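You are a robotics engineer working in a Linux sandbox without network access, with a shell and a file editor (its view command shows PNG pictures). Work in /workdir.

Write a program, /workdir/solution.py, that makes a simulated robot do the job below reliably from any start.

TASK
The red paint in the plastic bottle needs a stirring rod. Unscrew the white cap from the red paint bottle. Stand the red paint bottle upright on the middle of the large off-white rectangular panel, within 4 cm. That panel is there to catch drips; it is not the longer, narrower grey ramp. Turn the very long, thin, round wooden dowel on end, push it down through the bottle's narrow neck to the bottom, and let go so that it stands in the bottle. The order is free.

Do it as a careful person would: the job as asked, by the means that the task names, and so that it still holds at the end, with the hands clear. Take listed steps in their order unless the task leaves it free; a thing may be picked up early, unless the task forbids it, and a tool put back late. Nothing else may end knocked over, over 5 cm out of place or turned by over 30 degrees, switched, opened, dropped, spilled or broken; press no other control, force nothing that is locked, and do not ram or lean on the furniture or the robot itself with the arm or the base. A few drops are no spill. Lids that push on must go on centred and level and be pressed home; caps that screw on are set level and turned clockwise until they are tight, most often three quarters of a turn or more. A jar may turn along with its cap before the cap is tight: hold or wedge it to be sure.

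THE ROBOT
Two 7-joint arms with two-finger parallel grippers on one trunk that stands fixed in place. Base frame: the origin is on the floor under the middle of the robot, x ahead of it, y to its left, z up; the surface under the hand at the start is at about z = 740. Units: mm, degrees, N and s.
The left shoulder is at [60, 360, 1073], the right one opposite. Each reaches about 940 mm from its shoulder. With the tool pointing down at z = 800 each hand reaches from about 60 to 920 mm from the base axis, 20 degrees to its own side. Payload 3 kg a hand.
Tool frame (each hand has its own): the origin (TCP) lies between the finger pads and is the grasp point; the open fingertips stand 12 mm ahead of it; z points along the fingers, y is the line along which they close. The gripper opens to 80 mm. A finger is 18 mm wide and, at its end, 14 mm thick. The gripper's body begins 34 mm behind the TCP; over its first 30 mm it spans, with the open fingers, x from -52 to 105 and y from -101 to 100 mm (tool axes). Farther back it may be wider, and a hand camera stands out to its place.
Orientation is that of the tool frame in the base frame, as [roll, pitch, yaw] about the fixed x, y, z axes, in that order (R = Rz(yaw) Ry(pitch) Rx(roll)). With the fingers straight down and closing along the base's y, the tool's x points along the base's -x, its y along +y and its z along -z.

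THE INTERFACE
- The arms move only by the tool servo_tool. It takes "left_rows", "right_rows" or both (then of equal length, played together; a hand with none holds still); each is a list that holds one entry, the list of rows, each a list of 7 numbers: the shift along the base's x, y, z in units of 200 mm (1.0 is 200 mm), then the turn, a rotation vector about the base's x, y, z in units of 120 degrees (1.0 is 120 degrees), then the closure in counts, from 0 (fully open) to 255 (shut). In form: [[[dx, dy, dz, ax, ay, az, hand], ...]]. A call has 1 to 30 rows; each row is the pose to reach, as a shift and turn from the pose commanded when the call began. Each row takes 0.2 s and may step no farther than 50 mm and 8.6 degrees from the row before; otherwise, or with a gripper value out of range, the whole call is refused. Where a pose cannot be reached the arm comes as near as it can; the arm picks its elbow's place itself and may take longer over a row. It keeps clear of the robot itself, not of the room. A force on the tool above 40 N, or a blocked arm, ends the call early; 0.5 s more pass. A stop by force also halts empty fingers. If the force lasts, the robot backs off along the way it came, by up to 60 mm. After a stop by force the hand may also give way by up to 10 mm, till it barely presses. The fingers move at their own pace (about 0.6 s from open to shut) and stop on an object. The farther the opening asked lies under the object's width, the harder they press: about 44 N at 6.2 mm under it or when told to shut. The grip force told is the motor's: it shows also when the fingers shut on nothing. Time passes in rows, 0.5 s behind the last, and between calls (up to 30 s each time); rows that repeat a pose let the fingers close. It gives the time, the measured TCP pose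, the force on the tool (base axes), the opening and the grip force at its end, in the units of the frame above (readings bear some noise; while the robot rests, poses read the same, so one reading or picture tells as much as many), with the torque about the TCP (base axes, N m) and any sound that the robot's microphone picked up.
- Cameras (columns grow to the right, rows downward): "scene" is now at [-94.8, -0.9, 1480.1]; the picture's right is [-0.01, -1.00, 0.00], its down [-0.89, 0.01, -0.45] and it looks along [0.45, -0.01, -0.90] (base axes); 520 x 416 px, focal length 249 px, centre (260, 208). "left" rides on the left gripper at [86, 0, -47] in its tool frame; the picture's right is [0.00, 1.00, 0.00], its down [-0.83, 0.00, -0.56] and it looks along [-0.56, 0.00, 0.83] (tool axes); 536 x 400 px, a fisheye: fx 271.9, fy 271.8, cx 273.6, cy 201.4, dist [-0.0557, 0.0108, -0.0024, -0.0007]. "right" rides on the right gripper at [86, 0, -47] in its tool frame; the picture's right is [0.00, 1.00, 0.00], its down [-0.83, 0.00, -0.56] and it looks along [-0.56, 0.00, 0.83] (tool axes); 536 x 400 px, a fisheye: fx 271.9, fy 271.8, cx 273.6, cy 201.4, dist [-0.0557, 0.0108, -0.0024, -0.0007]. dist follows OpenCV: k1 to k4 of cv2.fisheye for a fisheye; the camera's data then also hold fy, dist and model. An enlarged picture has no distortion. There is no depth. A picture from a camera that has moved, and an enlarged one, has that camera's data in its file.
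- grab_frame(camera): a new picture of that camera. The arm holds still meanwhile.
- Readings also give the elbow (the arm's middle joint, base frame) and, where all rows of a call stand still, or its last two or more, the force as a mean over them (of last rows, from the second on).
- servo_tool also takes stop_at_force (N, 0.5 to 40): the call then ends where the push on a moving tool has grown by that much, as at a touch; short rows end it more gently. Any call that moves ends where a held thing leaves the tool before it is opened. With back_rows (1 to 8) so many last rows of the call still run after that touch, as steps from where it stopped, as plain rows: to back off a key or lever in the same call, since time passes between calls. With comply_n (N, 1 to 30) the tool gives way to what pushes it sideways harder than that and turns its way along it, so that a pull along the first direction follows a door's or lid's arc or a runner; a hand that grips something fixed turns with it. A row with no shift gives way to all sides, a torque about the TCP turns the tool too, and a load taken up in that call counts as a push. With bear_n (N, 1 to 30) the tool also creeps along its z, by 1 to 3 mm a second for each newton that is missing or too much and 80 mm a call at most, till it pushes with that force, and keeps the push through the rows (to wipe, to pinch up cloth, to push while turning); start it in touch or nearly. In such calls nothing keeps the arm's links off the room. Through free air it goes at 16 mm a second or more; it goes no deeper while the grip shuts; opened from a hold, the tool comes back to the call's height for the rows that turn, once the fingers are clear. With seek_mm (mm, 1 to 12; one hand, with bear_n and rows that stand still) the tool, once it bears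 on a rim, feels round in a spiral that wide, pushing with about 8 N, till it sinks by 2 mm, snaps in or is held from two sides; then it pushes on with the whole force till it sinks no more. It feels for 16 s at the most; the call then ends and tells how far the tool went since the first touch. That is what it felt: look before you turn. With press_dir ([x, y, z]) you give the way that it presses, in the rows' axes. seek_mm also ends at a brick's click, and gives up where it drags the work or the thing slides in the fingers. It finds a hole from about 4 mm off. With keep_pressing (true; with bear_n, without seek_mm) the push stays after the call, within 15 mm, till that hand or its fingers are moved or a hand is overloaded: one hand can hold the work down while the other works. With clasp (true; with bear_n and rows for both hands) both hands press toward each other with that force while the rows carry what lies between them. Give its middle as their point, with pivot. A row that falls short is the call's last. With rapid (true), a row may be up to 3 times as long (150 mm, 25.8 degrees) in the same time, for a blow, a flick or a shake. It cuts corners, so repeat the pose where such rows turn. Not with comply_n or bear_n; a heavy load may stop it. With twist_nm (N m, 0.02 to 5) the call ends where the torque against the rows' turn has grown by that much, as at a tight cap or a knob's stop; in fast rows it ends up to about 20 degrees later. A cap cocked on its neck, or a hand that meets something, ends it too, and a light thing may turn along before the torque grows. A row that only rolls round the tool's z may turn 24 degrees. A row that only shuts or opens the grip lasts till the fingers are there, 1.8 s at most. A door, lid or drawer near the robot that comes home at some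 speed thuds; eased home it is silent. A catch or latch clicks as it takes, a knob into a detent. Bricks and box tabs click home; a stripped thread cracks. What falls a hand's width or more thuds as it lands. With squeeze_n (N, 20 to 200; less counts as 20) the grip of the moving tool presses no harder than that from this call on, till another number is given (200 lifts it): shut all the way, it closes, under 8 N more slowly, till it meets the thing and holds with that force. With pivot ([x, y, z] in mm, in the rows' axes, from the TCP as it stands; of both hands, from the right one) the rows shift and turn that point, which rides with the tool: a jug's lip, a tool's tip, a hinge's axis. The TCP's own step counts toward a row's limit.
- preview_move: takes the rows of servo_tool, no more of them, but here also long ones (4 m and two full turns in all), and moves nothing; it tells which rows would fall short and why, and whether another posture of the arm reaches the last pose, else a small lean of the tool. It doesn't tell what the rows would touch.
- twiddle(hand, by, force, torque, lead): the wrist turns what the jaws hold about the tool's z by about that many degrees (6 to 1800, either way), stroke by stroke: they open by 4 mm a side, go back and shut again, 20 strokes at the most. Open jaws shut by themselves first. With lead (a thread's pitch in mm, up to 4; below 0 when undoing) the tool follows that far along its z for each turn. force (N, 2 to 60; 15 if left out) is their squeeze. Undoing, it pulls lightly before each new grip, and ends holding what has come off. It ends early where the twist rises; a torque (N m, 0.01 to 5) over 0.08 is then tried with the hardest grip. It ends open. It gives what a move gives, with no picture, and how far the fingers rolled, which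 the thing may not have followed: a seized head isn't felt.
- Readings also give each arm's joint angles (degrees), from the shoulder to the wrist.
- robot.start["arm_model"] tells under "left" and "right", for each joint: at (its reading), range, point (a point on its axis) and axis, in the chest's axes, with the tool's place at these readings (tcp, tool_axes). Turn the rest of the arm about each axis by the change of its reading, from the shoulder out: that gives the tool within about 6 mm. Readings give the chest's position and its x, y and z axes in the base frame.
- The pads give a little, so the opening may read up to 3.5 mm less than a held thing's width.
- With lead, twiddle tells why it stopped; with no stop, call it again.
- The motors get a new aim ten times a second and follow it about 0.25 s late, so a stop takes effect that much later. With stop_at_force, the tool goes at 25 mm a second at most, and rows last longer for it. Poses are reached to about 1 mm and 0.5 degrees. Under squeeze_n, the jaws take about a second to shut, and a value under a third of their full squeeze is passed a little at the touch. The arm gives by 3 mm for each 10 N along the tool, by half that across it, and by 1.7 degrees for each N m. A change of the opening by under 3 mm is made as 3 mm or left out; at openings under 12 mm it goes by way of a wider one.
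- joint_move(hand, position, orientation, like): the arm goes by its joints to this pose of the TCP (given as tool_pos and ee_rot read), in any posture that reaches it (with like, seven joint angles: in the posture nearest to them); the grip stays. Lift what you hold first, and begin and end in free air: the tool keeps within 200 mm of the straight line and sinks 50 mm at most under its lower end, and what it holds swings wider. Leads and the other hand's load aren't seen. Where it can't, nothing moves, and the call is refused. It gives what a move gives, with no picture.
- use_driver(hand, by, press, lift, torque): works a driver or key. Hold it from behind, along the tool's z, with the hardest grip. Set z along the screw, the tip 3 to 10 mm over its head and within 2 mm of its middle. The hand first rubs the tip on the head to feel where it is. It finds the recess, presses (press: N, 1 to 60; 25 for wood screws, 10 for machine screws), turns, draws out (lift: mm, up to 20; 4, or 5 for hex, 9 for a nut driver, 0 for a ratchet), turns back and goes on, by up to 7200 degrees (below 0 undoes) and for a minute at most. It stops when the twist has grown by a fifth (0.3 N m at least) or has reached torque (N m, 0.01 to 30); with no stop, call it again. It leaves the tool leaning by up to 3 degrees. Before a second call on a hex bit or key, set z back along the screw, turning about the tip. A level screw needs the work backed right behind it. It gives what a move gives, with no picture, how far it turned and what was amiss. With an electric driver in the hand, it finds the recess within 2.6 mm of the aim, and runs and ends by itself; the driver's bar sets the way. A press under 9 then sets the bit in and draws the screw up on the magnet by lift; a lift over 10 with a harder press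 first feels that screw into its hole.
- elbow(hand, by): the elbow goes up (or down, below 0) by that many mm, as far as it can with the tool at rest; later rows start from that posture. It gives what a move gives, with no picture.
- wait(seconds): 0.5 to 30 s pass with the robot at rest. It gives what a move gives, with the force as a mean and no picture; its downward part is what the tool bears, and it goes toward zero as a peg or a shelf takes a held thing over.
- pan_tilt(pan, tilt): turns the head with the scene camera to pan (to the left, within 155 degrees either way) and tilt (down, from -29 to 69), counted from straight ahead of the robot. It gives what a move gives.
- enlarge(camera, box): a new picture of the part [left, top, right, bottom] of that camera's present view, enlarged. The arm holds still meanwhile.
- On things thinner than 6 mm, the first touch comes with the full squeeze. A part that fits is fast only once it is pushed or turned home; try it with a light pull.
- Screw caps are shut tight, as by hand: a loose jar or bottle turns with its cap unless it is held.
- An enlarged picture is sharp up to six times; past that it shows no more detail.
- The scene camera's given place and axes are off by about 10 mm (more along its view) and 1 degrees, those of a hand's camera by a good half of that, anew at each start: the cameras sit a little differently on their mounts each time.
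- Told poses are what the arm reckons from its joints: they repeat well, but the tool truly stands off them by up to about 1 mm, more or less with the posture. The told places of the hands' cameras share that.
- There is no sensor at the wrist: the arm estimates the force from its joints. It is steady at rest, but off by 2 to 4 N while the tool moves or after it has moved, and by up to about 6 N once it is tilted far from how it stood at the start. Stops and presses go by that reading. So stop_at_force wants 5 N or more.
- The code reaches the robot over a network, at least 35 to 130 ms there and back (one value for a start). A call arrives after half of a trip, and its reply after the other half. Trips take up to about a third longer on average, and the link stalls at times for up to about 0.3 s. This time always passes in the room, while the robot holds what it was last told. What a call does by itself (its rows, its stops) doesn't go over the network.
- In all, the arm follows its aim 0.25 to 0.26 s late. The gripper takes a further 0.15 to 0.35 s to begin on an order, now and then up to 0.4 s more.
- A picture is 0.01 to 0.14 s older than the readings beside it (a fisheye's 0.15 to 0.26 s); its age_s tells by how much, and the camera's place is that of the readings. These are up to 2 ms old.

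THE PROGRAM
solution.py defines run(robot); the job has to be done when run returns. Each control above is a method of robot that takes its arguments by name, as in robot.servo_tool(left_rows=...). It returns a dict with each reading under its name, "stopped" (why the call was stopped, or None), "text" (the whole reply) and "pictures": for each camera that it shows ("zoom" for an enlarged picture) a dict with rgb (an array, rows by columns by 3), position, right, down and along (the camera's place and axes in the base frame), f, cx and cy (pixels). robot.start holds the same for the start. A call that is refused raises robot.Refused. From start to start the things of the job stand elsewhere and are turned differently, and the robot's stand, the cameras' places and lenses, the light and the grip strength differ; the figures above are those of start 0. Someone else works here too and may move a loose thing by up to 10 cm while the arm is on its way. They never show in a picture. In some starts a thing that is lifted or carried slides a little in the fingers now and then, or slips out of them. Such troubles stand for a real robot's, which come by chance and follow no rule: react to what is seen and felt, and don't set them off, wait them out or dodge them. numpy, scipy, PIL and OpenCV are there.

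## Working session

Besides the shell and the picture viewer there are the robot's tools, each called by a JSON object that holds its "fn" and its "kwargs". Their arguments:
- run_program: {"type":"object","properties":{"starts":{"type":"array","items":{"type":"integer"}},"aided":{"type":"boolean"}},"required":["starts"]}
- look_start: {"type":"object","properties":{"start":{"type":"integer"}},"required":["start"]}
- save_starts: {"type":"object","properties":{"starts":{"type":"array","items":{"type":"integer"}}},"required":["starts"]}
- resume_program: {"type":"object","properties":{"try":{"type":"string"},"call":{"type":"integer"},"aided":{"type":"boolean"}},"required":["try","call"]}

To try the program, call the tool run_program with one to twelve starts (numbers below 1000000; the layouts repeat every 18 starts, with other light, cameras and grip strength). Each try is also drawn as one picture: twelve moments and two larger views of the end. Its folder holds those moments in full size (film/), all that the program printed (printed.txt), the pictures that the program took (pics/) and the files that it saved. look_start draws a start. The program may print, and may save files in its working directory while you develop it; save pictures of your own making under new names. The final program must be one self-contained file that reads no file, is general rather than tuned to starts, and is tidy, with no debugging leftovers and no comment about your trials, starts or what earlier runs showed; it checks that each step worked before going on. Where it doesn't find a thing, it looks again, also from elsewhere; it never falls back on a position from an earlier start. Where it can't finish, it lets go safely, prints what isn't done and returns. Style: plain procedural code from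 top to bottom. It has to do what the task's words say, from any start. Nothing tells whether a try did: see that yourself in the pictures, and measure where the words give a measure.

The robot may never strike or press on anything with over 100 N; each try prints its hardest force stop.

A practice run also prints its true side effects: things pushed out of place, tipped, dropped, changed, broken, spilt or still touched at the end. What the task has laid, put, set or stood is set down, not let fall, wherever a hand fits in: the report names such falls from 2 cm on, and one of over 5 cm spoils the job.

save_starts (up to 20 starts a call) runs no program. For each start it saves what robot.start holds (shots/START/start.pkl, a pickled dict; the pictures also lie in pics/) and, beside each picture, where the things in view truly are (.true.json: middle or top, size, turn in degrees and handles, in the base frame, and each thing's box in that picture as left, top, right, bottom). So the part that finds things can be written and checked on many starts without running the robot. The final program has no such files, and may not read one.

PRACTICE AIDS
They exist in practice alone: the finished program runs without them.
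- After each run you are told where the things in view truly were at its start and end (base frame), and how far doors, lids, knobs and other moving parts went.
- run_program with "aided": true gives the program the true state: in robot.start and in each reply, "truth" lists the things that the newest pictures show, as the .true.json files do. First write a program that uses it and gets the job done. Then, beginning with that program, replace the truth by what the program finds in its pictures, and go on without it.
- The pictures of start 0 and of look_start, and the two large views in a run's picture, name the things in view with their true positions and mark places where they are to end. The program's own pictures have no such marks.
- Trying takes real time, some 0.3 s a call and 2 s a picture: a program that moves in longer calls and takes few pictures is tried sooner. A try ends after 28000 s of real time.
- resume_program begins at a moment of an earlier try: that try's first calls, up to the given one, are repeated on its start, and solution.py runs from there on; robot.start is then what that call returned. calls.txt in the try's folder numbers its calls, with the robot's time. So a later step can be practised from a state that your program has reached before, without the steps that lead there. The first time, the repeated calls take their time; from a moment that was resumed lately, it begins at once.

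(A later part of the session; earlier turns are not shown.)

{"fn": "run_program", "kwargs": {"starts": [112,113,114,115,116,117,118,119], "aided": true}}

```text
start 112: the program ran to its end; ended at 320 s after 206 calls; force stops 0; side effects: none; picture: runs/018_start112/film.png
truly, at the start (base frame, mm): red paint bottle middle [567.0, -95.0, 806.0], turned 23.0 degrees; spare floor panel middle [435.0, 119.0, 744.0], turned -74.0 degrees; wooden dowel middle [450.0, -272.0, 742.0], turned -30.0 degrees; lid middle [567.0, -95.0, 862.0], turned 23.0 degrees; near cab door middle [375.0, -595.0, 899.0], turned to 0.0 degrees (shut 0.0, open 80.0); far cab door middle [549.0, -595.0, 899.0], turned to 0.0 degrees (shut 0.0, open 80.0); spare wheel middle [670.0, -295.0, 751.0], turned -90.0 degrees; green battery middle [680.0, -400.0, 750.0], turned -86.0 degrees
truly, at the end (base frame, mm): red paint bottle middle [430.0, 121.0, 814.0], turned 23.0 degrees; spare floor panel middle [435.0, 119.0, 744.0], turned -74.0 degrees; wooden dowel middle [526.0, -79.0, 742.0], turned -14.0 degrees; lid middle [429.0, -162.0, 754.0], turned -92.0 degrees; stray screw middle [641.0, -231.0, 742.0], turned 20.0 degrees; stray screw middle [632.0, -107.0, 742.0], turned -106.0 degrees; spare wheel middle [670.0, -295.0, 751.0], turned -90.0 degrees; model skip middle [680.0, -45.0, 763.0], turned 0.0 degrees; model timber middle [735.0, -188.0, 747.0], turned -85.0 degrees; model timber middle [750.0, -210.0, 747.0], turned -86.0 degrees; green battery middle [680.0, -400.0, 750.0], turned -86.0 degrees; model timber middle [760.0, -125.0, 747.0], turned -104.0 degrees; model pallet middle [775.0, -305.0, 745.0], turned -99.0 degrees; cup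 of nuts middle [805.0, -35.0, 770.0], turned -90.0 degrees; far cab door middle [549.0, -595.0, 899.0], turned to 0.0 degrees (shut 0.0, open 80.0); model pallet middle [795.0, -425.0, 745.0], turned -69.0 degrees
truly, parts that move: near cab door turns from 0 (shut) to 80 (open) degrees: 0 at the start, 0 to 0 on the way, 0 at the end; far cab door turns from 0 (shut) to 80 (open) degrees: 0 at the start, 0 to 0 on the way, 0 at the end; truck front wheels turns from 0 (shut) to 360 (open) degrees: -0 at the start, -0 to -0 on the way, -0 at the end
5 FAULT panel belief [382.6 183.4]
5 FAULT bottle belief [ 601.3 -144.7  740. ]
163 FAULT dowel [ -10.4 -132.5  343.5] 77 8
166 Setback: dropped.
187 Setback: the dowel is not where it was.
207 Setback: the dowel is not where it was.
237 Setback: the dowel is not where it was.
258 Setback: the dowel is not where it was.
278 Setback: the dowel is not where it was.
320 Not done: standing the dowel in the bottle.

start 113: the program ran to its end; ended at 351 s after 230 calls; force stops 2, the hardest at 40 N; side effects: none; picture: runs/018_start113/film.png
truly, at the start (base frame, mm): red paint bottle middle [412.0, 50.0, 806.0], turned 3.0 degrees; spare floor panel middle [476.0, 311.0, 744.0], turned 21.0 degrees; wooden dowel middle [450.0, -222.0, 742.0], turned -30.0 degrees; spare wheel middle [670.0, -245.0, 751.0], turned -90.0 degrees; far cab door middle [549.0, -545.0, 899.0], turned to 0.0 degrees (shut 0.0, open 80.0); green battery middle [680.0, -350.0, 750.0], turned -86.0 degrees; model timber middle [735.0, -138.0, 747.0], turned -85.0 degrees; model timber middle [750.0, -160.0, 747.0], turned -86.0 degrees; lid middle [412.0, 50.0, 862.0], turned 3.0 degrees; model pallet middle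 [775.0, -255.0, 745.0], turned -99.0 degrees; near cab door middle [375.0, -545.0, 899.0], turned to 0.0 degrees (shut 0.0, open 80.0); model timber middle [760.0, -75.0, 747.0], turned -104.0 degrees; model skip middle [680.0, 5.0, 763.0], turned 0.0 degrees
truly, at the end (base frame, mm): red paint bottle middle [464.0, 311.0, 814.0], turned 4.0 degrees; spare floor panel middle [476.0, 311.0, 744.0], turned 21.0 degrees; wooden dowel middle [393.0, 66.0, 742.0], turned 13.0 degrees; lid middle [456.0, -73.0, 754.0], turned -112.0 degrees; stray screw middle [632.0, -57.0, 742.0], turned -106.0 degrees; model skip middle [680.0, 5.0, 763.0], turned 0.0 degrees; stray screw middle [641.0, -181.0, 742.0], turned 20.0 degrees; spare wheel middle [670.0, -245.0, 751.0], turned -90.0 degrees; model timber middle [735.0, -138.0, 747.0], turned -85.0 degrees; model timber middle [760.0, -75.0, 747.0], turned -104.0 degrees; model timber middle [750.0, -160.0, 747.0], turned -86.0 degrees; cup of nuts middle [805.0, 15.0, 770.0], turned -90.0 degrees; green battery middle [680.0, -350.0, 750.0], turned -86.0 degrees; yellow duster middle [773.0, 156.0, 740.0], its own corners [[673.0, 260.0, 741.0], [667.0, 62.0, 741.0], [866.0, 56.0, 742.0], [872.0, 253.0, 741.0]], 100% lying open; model pallet middle [775.0, -255.0, 745.0], turned -99.0 degrees
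truly, parts that move: far cab door turns from 0 (shut) to 80 (open) degrees: 0 at the start, 0 to 0 on the way, 0 at the end; near cab door turns from 0 (shut) to 80 (open) degrees: 0 at the start, 0 to 0 on the way, 0 at the end; truck front wheels turns from 0 (shut) to 360 (open) degrees: -0 at the start, -0 to -0 on the way, -0 at the end
4 FAULT panel belief [424.5 272.2]
4 FAULT bottle belief [375.   70.1 740. ]
144 Setback: the hand missed the dowel.
188 FAULT dowel [ -38.8 -105.3  343.5] 95 11
192 Setback: dropped.
211 Setback: the dowel is not to be seen.
230 Setback: the dowel is not where it was.
251 Setback: the dowel is not where it was.
272 Setback: the dowel is not where it was.
309 Setback: the bottle is not on the panel's middle.
351 Not done: standing the dowel in the bottle.

start 114: the program ran to its end; ended at 334 s after 207 calls; force stops 0; side effects: none; picture: runs/018_start114/film.png
truly, at the start (base frame, mm): red paint bottle middle [568.0, 34.0, 806.0], turned -50.0 degrees; spare floor panel middle [455.0, 440.0, 744.0], turned 146.0 degrees; wooden dowel middle [450.0, -272.0, 742.0], turned -30.0 degrees; lid middle [568.0, 34.0, 862.0], turned -50.0 degrees; spare wheel middle [670.0, -295.0, 751.0], turned -90.0 degrees; model skip middle [680.0, -45.0, 763.0], turned 0.0 degrees; model timber middle [735.0, -188.0, 747.0], turned -85.0 degrees; model timber middle [750.0, -210.0, 747.0], turned -86.0 degrees; model timber middle [760.0, -125.0, 747.0], turned -104.0 degrees; green battery middle [680.0, -400.0, 750.0], turned -86.0 degrees; model pallet middle [775.0, -305.0, 745.0], turned -99.0 degrees; far cab door middle [549.0, -595.0, 899.0], turned to 0.0 degrees (shut 0.0, open 80.0)
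truly, at the end (base frame, mm): red paint bottle middle [452.0, 434.0, 814.0], turned -47.0 degrees; spare floor panel middle [455.0, 440.0, 744.0], turned 146.0 degrees; wooden dowel middle [452.0, 427.0, 892.0], turned 180.0 degrees; lid middle [459.0, -71.0, 754.0], turned -164.0 degrees; model skip middle [680.0, -45.0, 763.0], turned 0.0 degrees; model timber middle [735.0, -188.0, 747.0], turned -85.0 degrees; model timber middle [760.0, -125.0, 747.0], turned -104.0 degrees
truly, parts that move: far cab door turns from 0 (shut) to 80 (open) degrees: 0 at the start, 0 to 0 on the way, 0 at the end; near cab door turns from 0 (shut) to 80 (open) degrees: 0 at the start, 0 to 0 on the way, 0 at the end; truck front wheels turns from 0 (shut) to 360 (open) degrees: -0 at the start, -0 to -0 on the way, -0 at the end; drill switch turns from 0 (shut) to 24 (open) degrees: -0 at the start, -0 to -0 on the way, -0 at the end
4 FAULT panel belief [432.2 498.6]
4 FAULT bottle belief [627.4   1.5 740. ]
163 FAULT dowel [ -11.9 -104.3  343.5] 72 12
167 Setback: dropped.
334 The open bottle stands on the panel with the dowel in it.

start 115: the program ran to its end; ended at 304 s after 200 calls; force stops 0; side effects: dowel was not pressed home; picture: runs/018_start115/film.png
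truly, at the start (base frame, mm): red paint bottle middle [454.0, 20.0, 806.0], turned -114.0 degrees; spare floor panel middle [496.0, 521.0, 744.0], turned -42.0 degrees; wooden dowel middle [500.0, -172.0, 742.0], turned -30.0 degrees; lid middle [454.0, 20.0, 862.0], turned -114.0 degrees
truly, at the end (base frame, mm): red paint bottle middle [485.0, 513.0, 814.0], turned -111.0 degrees; spare floor panel middle [496.0, 521.0, 744.0], turned -42.0 degrees; wooden dowel middle [546.0, 516.0, 750.0], turned -11.0 degrees; lid middle [470.0, -71.0, 754.0], turned 130.0 degrees; stray screw middle [691.0, -131.0, 742.0], turned 20.0 degrees; stray screw middle [682.0, -7.0, 742.0], turned -106.0 degrees; spare wheel middle [720.0, -195.0, 751.0], turned -90.0 degrees; model skip middle [730.0, 55.0, 763.0], turned 0.0 degrees; model timber middle [785.0, -88.0, 747.0], turned -85.0 degrees; model timber middle [800.0, -110.0, 747.0], turned -86.0 degrees; model timber middle [810.0, -25.0, 747.0], turned -104.0 degrees; green battery middle [730.0, -300.0, 750.0], turned -86.0 degrees; model pallet middle [825.0, -205.0, 745.0], turned -99.0 degrees; cup of nuts middle [855.0, 65.0, 770.0], turned -90.0 degrees; model pallet middle [845.0, -325.0, 745.0], turned -69.0 degrees; blue model drum middle [945.0, -100.0, 771.0], turned -90.0 degrees
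truly, parts that move: near cab door turns from 0 (shut) to 80 (open) degrees: 0 at the start, 0 to 0 on the way, 0 at the end; truck front wheels turns from 0 (shut) to 360 (open) degrees: -0 at the start, -0 to -0 on the way, -0 at the end; far cab door turns from 0 (shut) to 80 (open) degrees: 0 at the start, 0 to 0 on the way, 0 at the end
4 FAULT panel belief [417.  516.9]
4 FAULT bottle belief [405.8 -24.6 740. ]
161 FAULT dowel [  41.  -102.2  343.5] 109 9
165 Setback: dropped.
183 Setback: the dowel is not to be seen.
195 Setback: the dowel is not to be seen.
210 Setback: the dowel is not where it was.
232 Setback: the dowel is not where it was.
255 Setback: the dowel is not where it was.
304 Not done: standing the dowel in the bottle.

start 116: the program ran to its end; ended at 370 s after 230 calls; force stops 2, the hardest at 40 N; side effects: none; picture: runs/018_start116/film.png
truly, at the start (base frame, mm): red paint bottle middle [564.0, -103.0, 806.0], turned 85.0 degrees; spare floor panel middle [414.0, 382.0, 744.0], turned -178.0 degrees; wooden dowel middle [450.0, -272.0, 742.0], turned -30.0 degrees; lid middle [564.0, -103.0, 862.0], turned 85.0 degrees; spare wheel middle [670.0, -295.0, 751.0], turned -90.0 degrees; model timber middle [735.0, -188.0, 747.0], turned -85.0 degrees; model skip middle [680.0, -45.0, 763.0], turned 0.0 degrees; model timber middle [750.0, -210.0, 747.0], turned -86.0 degrees; far cab door middle [549.0, -595.0, 899.0], turned to 0.0 degrees (shut 0.0, open 80.0); green battery middle [680.0, -400.0, 750.0], turned -86.0 degrees; model timber middle [760.0, -125.0, 747.0], turned -104.0 degrees; model pallet middle [775.0, -305.0, 745.0], turned -99.0 degrees
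truly, at the end (base frame, mm): red paint bottle middle [412.0, 384.0, 814.0], turned 85.0 degrees; spare floor panel middle [414.0, 382.0, 744.0], turned -178.0 degrees; wooden dowel middle [412.0, 391.0, 892.0], turned 90.0 degrees; lid middle [460.0, -71.0, 754.0], turned -31.0 degrees; model skip middle [680.0, -45.0, 763.0], turned 0.0 degrees; model timber middle [735.0, -188.0, 747.0], turned -85.0 degrees; model timber middle [760.0, -125.0, 747.0], turned -104.0 degrees
truly, parts that move: far cab door turns from 0 (shut) to 80 (open) degrees: 0 at the start, 0 to 0 on the way, 0 at the end; near cab door turns from 0 (shut) to 80 (open) degrees: 0 at the start, 0 to 0 on the way, 0 at the end; truck front wheels turns from 0 (shut) to 360 (open) degrees: -0 at the start, -0 to -0 on the way, -0 at the end
5 FAULT panel belief [391.1 470.8]
5 FAULT bottle belief [492.  -92.5 740. ]
150 Setback: the hand missed the dowel.
196 FAULT dowel [ -9.3 -98.  343.5] 107 14
199 Setback: dropped.
370 The open bottle stands on the panel with the dowel in it.

start 117: the program ran to its end; ended at 373 s after 239 calls; force stops 0; side effects: none; picture: runs/018_start117/film.png
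truly, at the start (base frame, mm): red paint bottle middle [415.0, 277.0, 806.0], turned -8.0 degrees; spare floor panel middle [456.0, 525.0, 744.0], turned 139.0 degrees; wooden dowel middle [450.0, -222.0, 742.0], turned -30.0 degrees; lid middle [415.0, 277.0, 862.0], turned -8.0 degrees
truly, at the end (base frame, mm): red paint bottle middle [449.0, 527.0, 814.0], turned -6.0 degrees; spare floor panel middle [457.0, 526.0, 744.0], turned 139.0 degrees; wooden dowel middle [428.0, 2.0, 762.0], turned -158.0 degrees; lid middle [464.0, -65.0, 754.0], turned -121.0 degrees; stray screw middle [632.0, -57.0, 742.0], turned -106.0 degrees; stray screw middle [641.0, -181.0, 742.0], turned 20.0 degrees; model skip middle [680.0, 5.0, 763.0], turned 0.0 degrees; spare wheel middle [670.0, -245.0, 751.0], turned -90.0 degrees; model timber middle [735.0, -138.0, 747.0], turned -85.0 degrees; model timber middle [750.0, -160.0, 747.0], turned -86.0 degrees; model timber middle [760.0, -75.0, 747.0], turned -104.0 degrees; green battery middle [680.0, -350.0, 750.0], turned -86.0 degrees; cup of nuts middle [805.0, 15.0, 770.0], turned -90.0 degrees; model pallet middle [775.0, -255.0, 745.0], turned -99.0 degrees; yellow duster middle [773.0, 156.0, 740.0], its own corners [[673.0, 260.0, 741.0], [667.0, 62.0, 741.0], [866.0, 56.0, 742.0], [872.0, 253.0, 741.0]], 100% lying open
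truly, parts that move: near cab door turns from 0 (shut) to 80 (open) degrees: 0 at the start, 0 to 0 on the way, 0 at the end; far cab door turns from 0 (shut) to 80 (open) degrees: 0 at the start, 0 to 0 on the way, 0 at the end; truck front wheels turns from 0 (shut) to 360 (open) degrees: -0 at the start, -0 to -0 on the way, -0 at the end
4 FAULT panel belief [395.2 463.9]
4 FAULT bottle belief [493.  293.9 740. ]
186 FAULT dowel [ -19.2 -115.9  343.5] 108 11
191 Setback: dropped.
214 Setback: the right hand does not reach its place.
240 Setback: the dowel is not to be seen.
254 Setback: the dowel is not to be seen.
267 Setback: the dowel is not to be seen.
281 Setback: the dowel is not where it was.
316 Setback: the bottle does not stand where it should.
373 Not done: standing the dowel in the bottle.

start 118: the program ran to its end; ended at 340 s after 209 calls; force stops 0; side effects: none; picture: runs/018_start118/film.png
truly, at the start (base frame, mm): red paint bottle middle [534.0, 103.0, 806.0], turned 145.0 degrees; spare floor panel middle [465.0, 285.0, 744.0], turned -127.0 degrees; wooden dowel middle [450.0, -222.0, 742.0], turned -30.0 degrees; spare wheel middle [670.0, -245.0, 751.0], turned -90.0 degrees; model timber middle [735.0, -138.0, 747.0], turned -85.0 degrees; model timber middle [750.0, -160.0, 747.0], turned -86.0 degrees; lid middle [534.0, 103.0, 862.0], turned 145.0 degrees; model pallet middle [775.0, -255.0, 745.0], turned -99.0 degrees; green battery middle [680.0, -350.0, 750.0], turned -86.0 degrees; model timber middle [760.0, -75.0, 747.0], turned -104.0 degrees; model skip middle [680.0, 5.0, 763.0], turned 0.0 degrees; far cab door middle [549.0, -545.0, 899.0], turned to 0.0 degrees (shut 0.0, open 80.0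); blue model drum middle [895.0, -150.0, 771.0], turned -90.0 degrees; model pallet middle [795.0, -375.0, 745.0], turned -69.0 degrees; model pallet middle [875.0, -290.0, 745.0], turned -117.0 degrees; blue model drum middle [908.0, -108.0, 771.0], turned -20.0 degrees
truly, at the end (base frame, mm): red paint bottle middle [463.0, 282.0, 814.0], turned 141.0 degrees; spare floor panel middle [465.0, 285.0, 744.0], turned -127.0 degrees; wooden dowel middle [470.0, 282.0, 892.0], turned 2.0 degrees; lid middle [457.0, -64.0, 754.0], turned 29.0 degrees; model skip middle [680.0, 5.0, 763.0], turned 0.0 degrees; spare wheel middle [670.0, -245.0, 751.0], turned -90.0 degrees; model timber middle [735.0, -138.0, 747.0], turned -85.0 degrees; model timber middle [760.0, -75.0, 747.0], turned -104.0 degrees
truly, parts that move: far cab door turns from 0 (shut) to 80 (open) degrees: 0 at the start, 0 to 0 on the way, 0 at the end; near cab door turns from 0 (shut) to 80 (open) degrees: 0 at the start, 0 to 0 on the way, 0 at the end; truck front wheels turns from 0 (shut) to 360 (open) degrees: -0 at the start, -0 to -0 on the way, -0 at the end
5 FAULT panel belief [540.9 280.5]
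5 FAULT bottle belief [518.9  63.9 740. ]
167 FAULT dowel [ -45.9 -120.8  343.5] 109 14
171 Setback: dropped.
340 The open bottle stands on the panel with the dowel in it.

start 119: the program ran to its end; ended at 309 s after 213 calls; force stops 0; side effects: dowel on the floor; dowel was dropped, not set down; dowel was not pressed home; picture: runs/018_start119/film.png
truly, at the start (base frame, mm): red paint bottle middle [578.0, 136.0, 806.0], turned 126.0 degrees; spare floor panel middle [509.0, 434.0, 744.0], turned 58.0 degrees; wooden dowel middle [500.0, -222.0, 742.0], turned -30.0 degrees; lid middle [578.0, 136.0, 862.0], turned 126.0 degrees
truly, at the end (base frame, mm): red paint bottle middle [507.0, 437.0, 814.0], turned 128.0 degrees; spare floor panel middle [509.0, 434.0, 744.0], turned 58.0 degrees; wooden dowel middle [274.0, 439.0, 2.0], turned 35.0 degrees; near cab door middle [425.0, -545.0, 899.0], turned to 0.0 degrees (shut 0.0, open 80.0); model truck middle [512.0, -757.0, 885.0], turned -90.0 degrees
truly, parts that move: near cab door turns from 0 (shut) to 80 (open) degrees: 0 at the start, 0 to 0 on the way, 0 at the end; far cab door turns from 0 (shut) to 80 (open) degrees: 0 at the start, 0 to 0 on the way, 0 at the end; truck front wheels turns from 0 (shut) to 360 (open) degrees: -0 at the start, -0 to -0 on the way, -0 at the end
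4 FAULT panel belief [504.5 377.2]
4 FAULT bottle belief [571.9  73.1 740. ]
163 FAULT dowel [ -41.2 -132.8  343.5] 91 13
167 Setback: dropped.
187 Setback: the dowel is not to be seen.
198 Setback: the dowel is not to be seen.
210 Setback: the dowel is not to be seen.
221 Setback: the dowel is not to be seen.
232 Setback: the dowel is not to be seen.
267 Setback: the bottle is not on the panel's middle.
309 Not done: standing the dowel in the bottle.
```

```bash
cd /workdir; ls; ls runs | tail -30; cat dev/build.sh; wc -l dev/p*.py
```

```text
dev
pics
runs
shots
solution.py
start0
015_start5
015_start6
016_start0
016_start1
016_start13
016_start14
016_start15
016_start4
016_start7
016_start9
017_start100
017_start101
017_start102
017_start103
017_start104
017_start105
017_start106
017_start107
017_start108
017_start109
017_start110
017_start111
018_start112
018_start113
018_start114
018_start115
018_start116
018_start117
018_start118
018_start119
#!/bin/bash
cd /workdir/dev; cat p0_head.py p1_vision.py p2_motion.py p3_job.py > clean.py
if [ "$1" = clean ]; then cp clean.py ../solution.py; elif [ "$1" = faults ]; then cat clean.py dbg.py faults.py > ../solution.py; else cat clean.py dbg.py > ../solution.py; fi
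python3 -m pyflakes clean.py 2>/dev/null; python3 -c "import ast;ast.parse(open('/workdir/solution.py').read())"; wc -l clean.py
   65 dev/p0_head.py
  294 dev/p1_vision.py
  185 dev/p2_motion.py
  457 dev/p3_job.py
 1001 total
```

```bash
cd /workdir; cat dev/p0_head.py dev/p2_motion.py
```

```text
"""Open the red paint bottle, stand the dowel in it and put it on the off-white panel.

The right hand brings the closed bottle to a clear spot that both arms reach. There the left hand
holds its body from the side while the right unscrews the cap, sets it down, and pushes the dowel
in. The left hand then carries the bottle to the panel.

Units are mm and degrees, in the base frame. A hand's attitude is a heading and a dip: dip 90 has the
fingers straight down with the camera toward the heading, dip 0 has them level with the camera on top.
"""
from types import SimpleNamespace

import cv2
import numpy as np
from scipy.spatial.transform import Rotation

BENCH = 740.0
PANEL_LENGTH, PANEL_WIDTH, PANEL_THICKNESS = 160.0, 100.0, 8.0
DOWEL_LENGTH, DOWEL_RADIUS = 281.0, 2.5
BODY_RADIUS, SHOULDER, MOUTH, CAP_TOP = 32.0, 88.0, 133.0, 136.0   # heights count from the bottle's base

# The bottle from the base up, as cones: (height, radius, height, radius, look).
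OTHER, RED, WHITE = 0, 1, 2
OPEN_BOTTLE = [(0, 32, 9, 32, RED), (9, 32, 75, 32, OTHER), (75, 32, 84, 32, RED), (84, 32, 103, 13, RED),
               (103, 15, 105.5, 15, OTHER), (105.5, 12, MOUTH, 12, RED)]
CLOSED_BOTTLE = OPEN_BOTTLE[:4] + [(103, 15, CAP_TOP, 15, WHITE)]

# The part of the bench that is searched, and the part where both arms reach well: x from, x to, y from, y to.
AREA = (200.0, 920.0, -640.0, 860.0)
SHARED = (390.0, 580.0, -90.0, 160.0)
MAP_STEP = 2.0
UP = np.array([0.0, 0.0, 1.0])

# Places from which each hand looks down on the bench, and the headings from which it looks at the cap.
VIEW_HEIGHT = 1165.0
VIEWS = {"left": [(390, 400), (470, 200), (450, 620), (320, 300)],
         "right": [(390, -150), (470, -40), (470, -300), (320, -220)]}
PARKED = {"left": (390, 600), "right": (390, -330)}
CAP_HEADINGS = {"left": (215, 170, 125), "right": (145, 190, 235)}
RIGHT_SHOULDER, RIGHT_REACH = (60.0, -360.0), 750.0

# Heights of the grasp point above the bottle's base, and of the carried bottle above the bench.
HOVER, CARRY_GRIP, TWIST_GRIP, BODY_GRIP = 175.0, 121.0, 129.0, 58.0
CARRY_HEIGHT = 18.0
FINGERTIP = 12.0

# The room that a step needs, as discs: (map, toward the hand's heading, to its left, radius).
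BOTTLE_ROOM = [("specks", 0, 0, 40), ("specks", 0, -45, 30), ("specks", -55, 0, 38), ("tall", -65, 0, 108),
               ("tall", -170, 0, 70)]
CAP_ROOM = [("specks", 0, 0, 38), ("things", 0, 35, 22), ("things", 0, -35, 22), ("tall", 0, 0, 55),
            ("tall", 90, 0, 35)]
PICK_ROOM = [("things", 0, 25, 16), ("things", 0, -25, 16), ("tall", 0, 78, 32), ("tall", 0, -78, 32),
             ("tall", 85, 0, 30), ("tall", -25, 0, 36)]

# The hand with its wrist, as boxes in the tool's axes: (x from, x to, y from, y to, z from, z to).
HAND_BOXES = [(-14, 14, -58, 58, -36, 14), (-26, 26, -106, 106, -105, -30), (-56, 110, -34, 34, -110, -34),
              (-56, 75, -60, 60, -200, -100)]


class Setback(Exception):
    """A step did not come out as it should."""


def expect(condition, trouble):
    if not condition:
        raise Setback(trouble)


# ---------------------------------------------------------------- moving and looking

def attitude(heading, dip):
    (c, s), (level, down) = toward(heading), toward(dip)
    x, z = np.array([c * down, s * down, level]), np.array([c * level, s * level, -down])
    return Rotation.from_matrix(np.c_[x, np.cross(z, x), z])


def position(job, hand):
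    return np.array(job.reading[hand + "_tool_pos"], float)


def orientation(job, hand):
    return Rotation.from_euler("xyz", job.reading[hand + "_ee_rot"], degrees=True)


def gap(job, hand):
    return job.reading[hand + "_finger_gap"]


def start_job(robot):
    """Everything the program keeps track of. For each arm that is the pose it was last told to take."""
    job = SimpleNamespace(robot=robot, reading=robot.start, arms={}, bottle=None, panel=None, dowel=None,
                          dowel_home=None, maps=None, spot=None, cap=None, empty_neck=None)
    for hand in ("left", "right"):
        job.arms[hand] = SimpleNamespace(
            position=position(job, hand), orientation=orientation(job, hand), closure=0,
            heading=heading_of(orientation(job, hand).apply([1, 0, 0])), dip=90.0,
            camera_error=None,   # how far off the hand's camera places things, in the tool's axes
            rest=None,           # while it holds something: its height with that thing on the bench
            way_back=[])         # while it holds the dowel: the poses that lead back to where that lay
    return job


def move(job, hand, target, heading=None, dip=None, speed=45.0, guard=None):
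    """Moves a hand along a straight line, at up to speed mm a row.

    With a guard (N) the move may end at a touch, and tells whether it did; any other stop is a setback."""
    arm = job.arms[hand]
    start = np.r_[arm.position, arm.heading, arm.dip]
    change = np.r_[target, arm.heading if heading is None else heading, arm.dip if dip is None else dip] - start
    if abs(change).max() < 0.3:
        return False
    steps = max(np.linalg.norm(change[:3]) / speed, np.linalg.norm(change[3:]) / 7.5, 1.0)
    steps *= 1 if guard else np.pi / 2
    calls = int(np.ceil(steps / 30))
    shares = np.linspace(0, 1, int(np.ceil(steps / calls)) + 1)
    shares = shares if guard else (1 - np.cos(np.pi * shares)) / 2
    options = {"stop_at_force": guard} if guard else {}
    for call in range(calls):
        poses = start + np.outer(call + shares, change / calls)
        turns = Rotation.concatenate([attitude(*pose[3:]) for pose in poses])
        rows = np.c_[(poses[:, :3] - arm.position) / 200,
                     (turns * arm.orientation.inv()).as_rotvec(degrees=True) / 120]
        rows = [row + [arm.closure] for row in rows[1:].tolist()]
        job.reading = job.robot.servo_tool(**{hand + "_rows": [rows]}, **options)
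        arm.position, arm.orientation, (arm.heading, arm.dip) = poses[-1, :3], turns[-1], poses[-1, 3:]
        stopped = job.reading["stopped"]
        misses = np.degrees((turns * orientation(job, hand).inv()).magnitude())
        if stopped or np.linalg.norm(position(job, hand) - arm.position) > 10 or misses[-1] > 5:
            arm.position, arm.orientation = position(job, hand), orientation(job, hand)
            arm.heading, arm.dip = poses[misses.argmin(), 3:]
            expect(stopped, f"the {hand} hand does not reach its place")
            expect("left the tool" not in stopped, f"the {hand} hand lost what it held")
            expect(guard, f"the {hand} hand met something")
            return True
    return False


def grip(job, hand, opening):
    arm = job.arms[hand]
    closure = int(round(255 * (1 - min(opening, 80) / 80)))
    if closure != arm.closure:
        job.reading = job.robot.servo_tool(**{hand + "_rows": [[[0, 0, 0, 0, 0, 0, closure]]]})
        arm.closure = closure


def grasp(job, hand, width, rest, what):
    """Shuts the hand on a thing of this width, which rests on the bench with the hand at that height."""
    grip(job, hand, 0)
    expect(width - 4 < gap(job, hand) < width + 2.5 and gap(job, hand) > 1.5, f"the hand missed the {what}")
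    job.arms[hand].rest = rest


def release(job, hand):
    """Loosens the grip first, so that the thing settles between the fingers, then opens."""
    width = gap(job, hand)
    grip(job, hand, width + 5)
    grip(job, hand, width + 24)
    job.arms[hand].rest, job.arms[hand].way_back = None, []


def touch_down(job, hand, expected):
    """Lowers the hand till two stops in a row agree. Returns its height above the expected one."""
    xy = job.arms[hand].position[:2]
    for above, speed in ((8, 3.0), (2.5, 1.0)):
        if position(job, hand)[2] > expected + above + 1:
            move(job, hand, point(xy, expected + above), speed=speed, guard=6)
    last = np.inf
    for _ in range(8):
        touched = move(job, hand, point(xy, expected - 14), speed=0.5, guard=5)
        height = position(job, hand)[2]
        if not touched or last - height < 1:
            break
        last = height
    return height - expected


def withdraw(job, hand):
    """Takes the open hand back the way its fingers point, and up."""
    arm = job.arms[hand]
    if arm.dip > 45:
        move(job, hand, point(arm.position, max(arm.position[2], BENCH + HOVER)), speed=30)
    elif arm.position[2] < 1080:
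        back = point(-toward(arm.heading), 0)
        move(job, hand, arm.position + 55 * back + 10 * UP, speed=20)
        move(job, hand, point(arm.position + 30 * back, 1090), dip=40)


def let_go(job, hand):
    """Sets down whatever the hand holds, opens it and takes it clear."""
    arm = job.arms[hand]
    while arm.way_back and gap(job, hand) > 1.5:
        move(job, hand, *arm.way_back.pop(), speed=30)
    if arm.rest is not None and gap(job, hand) > 1.5:
        touch_down(job, hand, arm.rest)
    if arm.closure > 0:
        release(job, hand)
    withdraw(job, hand)


def look(job, hand):
    """A new picture of a hand's camera, with the camera's known error taken out."""
    pic = dict(job.robot.grab_frame(camera=hand)["pictures"][hand])
    error = job.arms[hand].camera_error
    pic["position"] = np.array(pic["position"]) - (0 if error is None else orientation(job, hand).apply(error))
    return add_colours(pic)


def go_high(job, hand, place):
    """Takes the hand high above this place, fingers down."""
    arm = job.arms[hand]
    if arm.position[2] < 1040:
        move(job, hand, point(arm.position, 1060))
    move(job, hand, point(place, VIEW_HEIGHT), 180, 90)


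def search(job, hands, finder, what, first=None):
    """Looks down from one place after another till finder finds something. Returns that and the picture."""
    for hand in hands:
        for place in ([] if first is None else [first]) + VIEWS[hand]:
            go_high(job, hand, place)
            pic = look(job, hand)
            found = finder(pic)
            if found is not None:
                return found, pic
        go_high(job, hand, PARKED[hand])
    raise Setback(f"the {what} is not to be seen")


def look_from_head(job, target, reach):
    """An enlarged picture of the head's camera that shows reach mm around the target."""
    camera = job.robot.start["pictures"]["scene"]
    sight = target - camera["position"]
    job.robot.pan_tilt(pan=float(np.degrees(np.arctan2(sight[1], sight[0]))),
                       tilt=float(np.degrees(np.arctan2(-sight[2], np.hypot(*sight[:2])))))
    half = camera["f"] * reach / np.linalg.norm(sight)
    box = [camera["cx"] - 1.25 * half, camera["cy"] - half, camera["cx"] + 1.25 * half, camera["cy"] + half]
    reply = job.robot.enlarge(camera="scene", box=[int(round(edge)) for edge in box])
    return add_colours(dict(reply["pictures"]["zoom"]))


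def draw_arm(job, hand, pic, image):
    """Marks in image the pixels that this hand and its forearm may cover."""
    def corners(box):
        return np.array(np.meshgrid(box[:2], box[2:4], box[4:])).reshape(3, -1).T

    for box in HAND_BOXES:
        fill_hull(image, project(pic, position(job, hand) + orientation(job, hand).apply(corners(box))), 1)
    wrist = position(job, hand) + orientation(job, hand).apply([30, 0, -230])
    around = corners((-85, 85) * 3)
    fill_hull(image, project(pic, np.r_[wrist + around, job.reading[hand + "_elbow"] + around]), 1)
    return image
```

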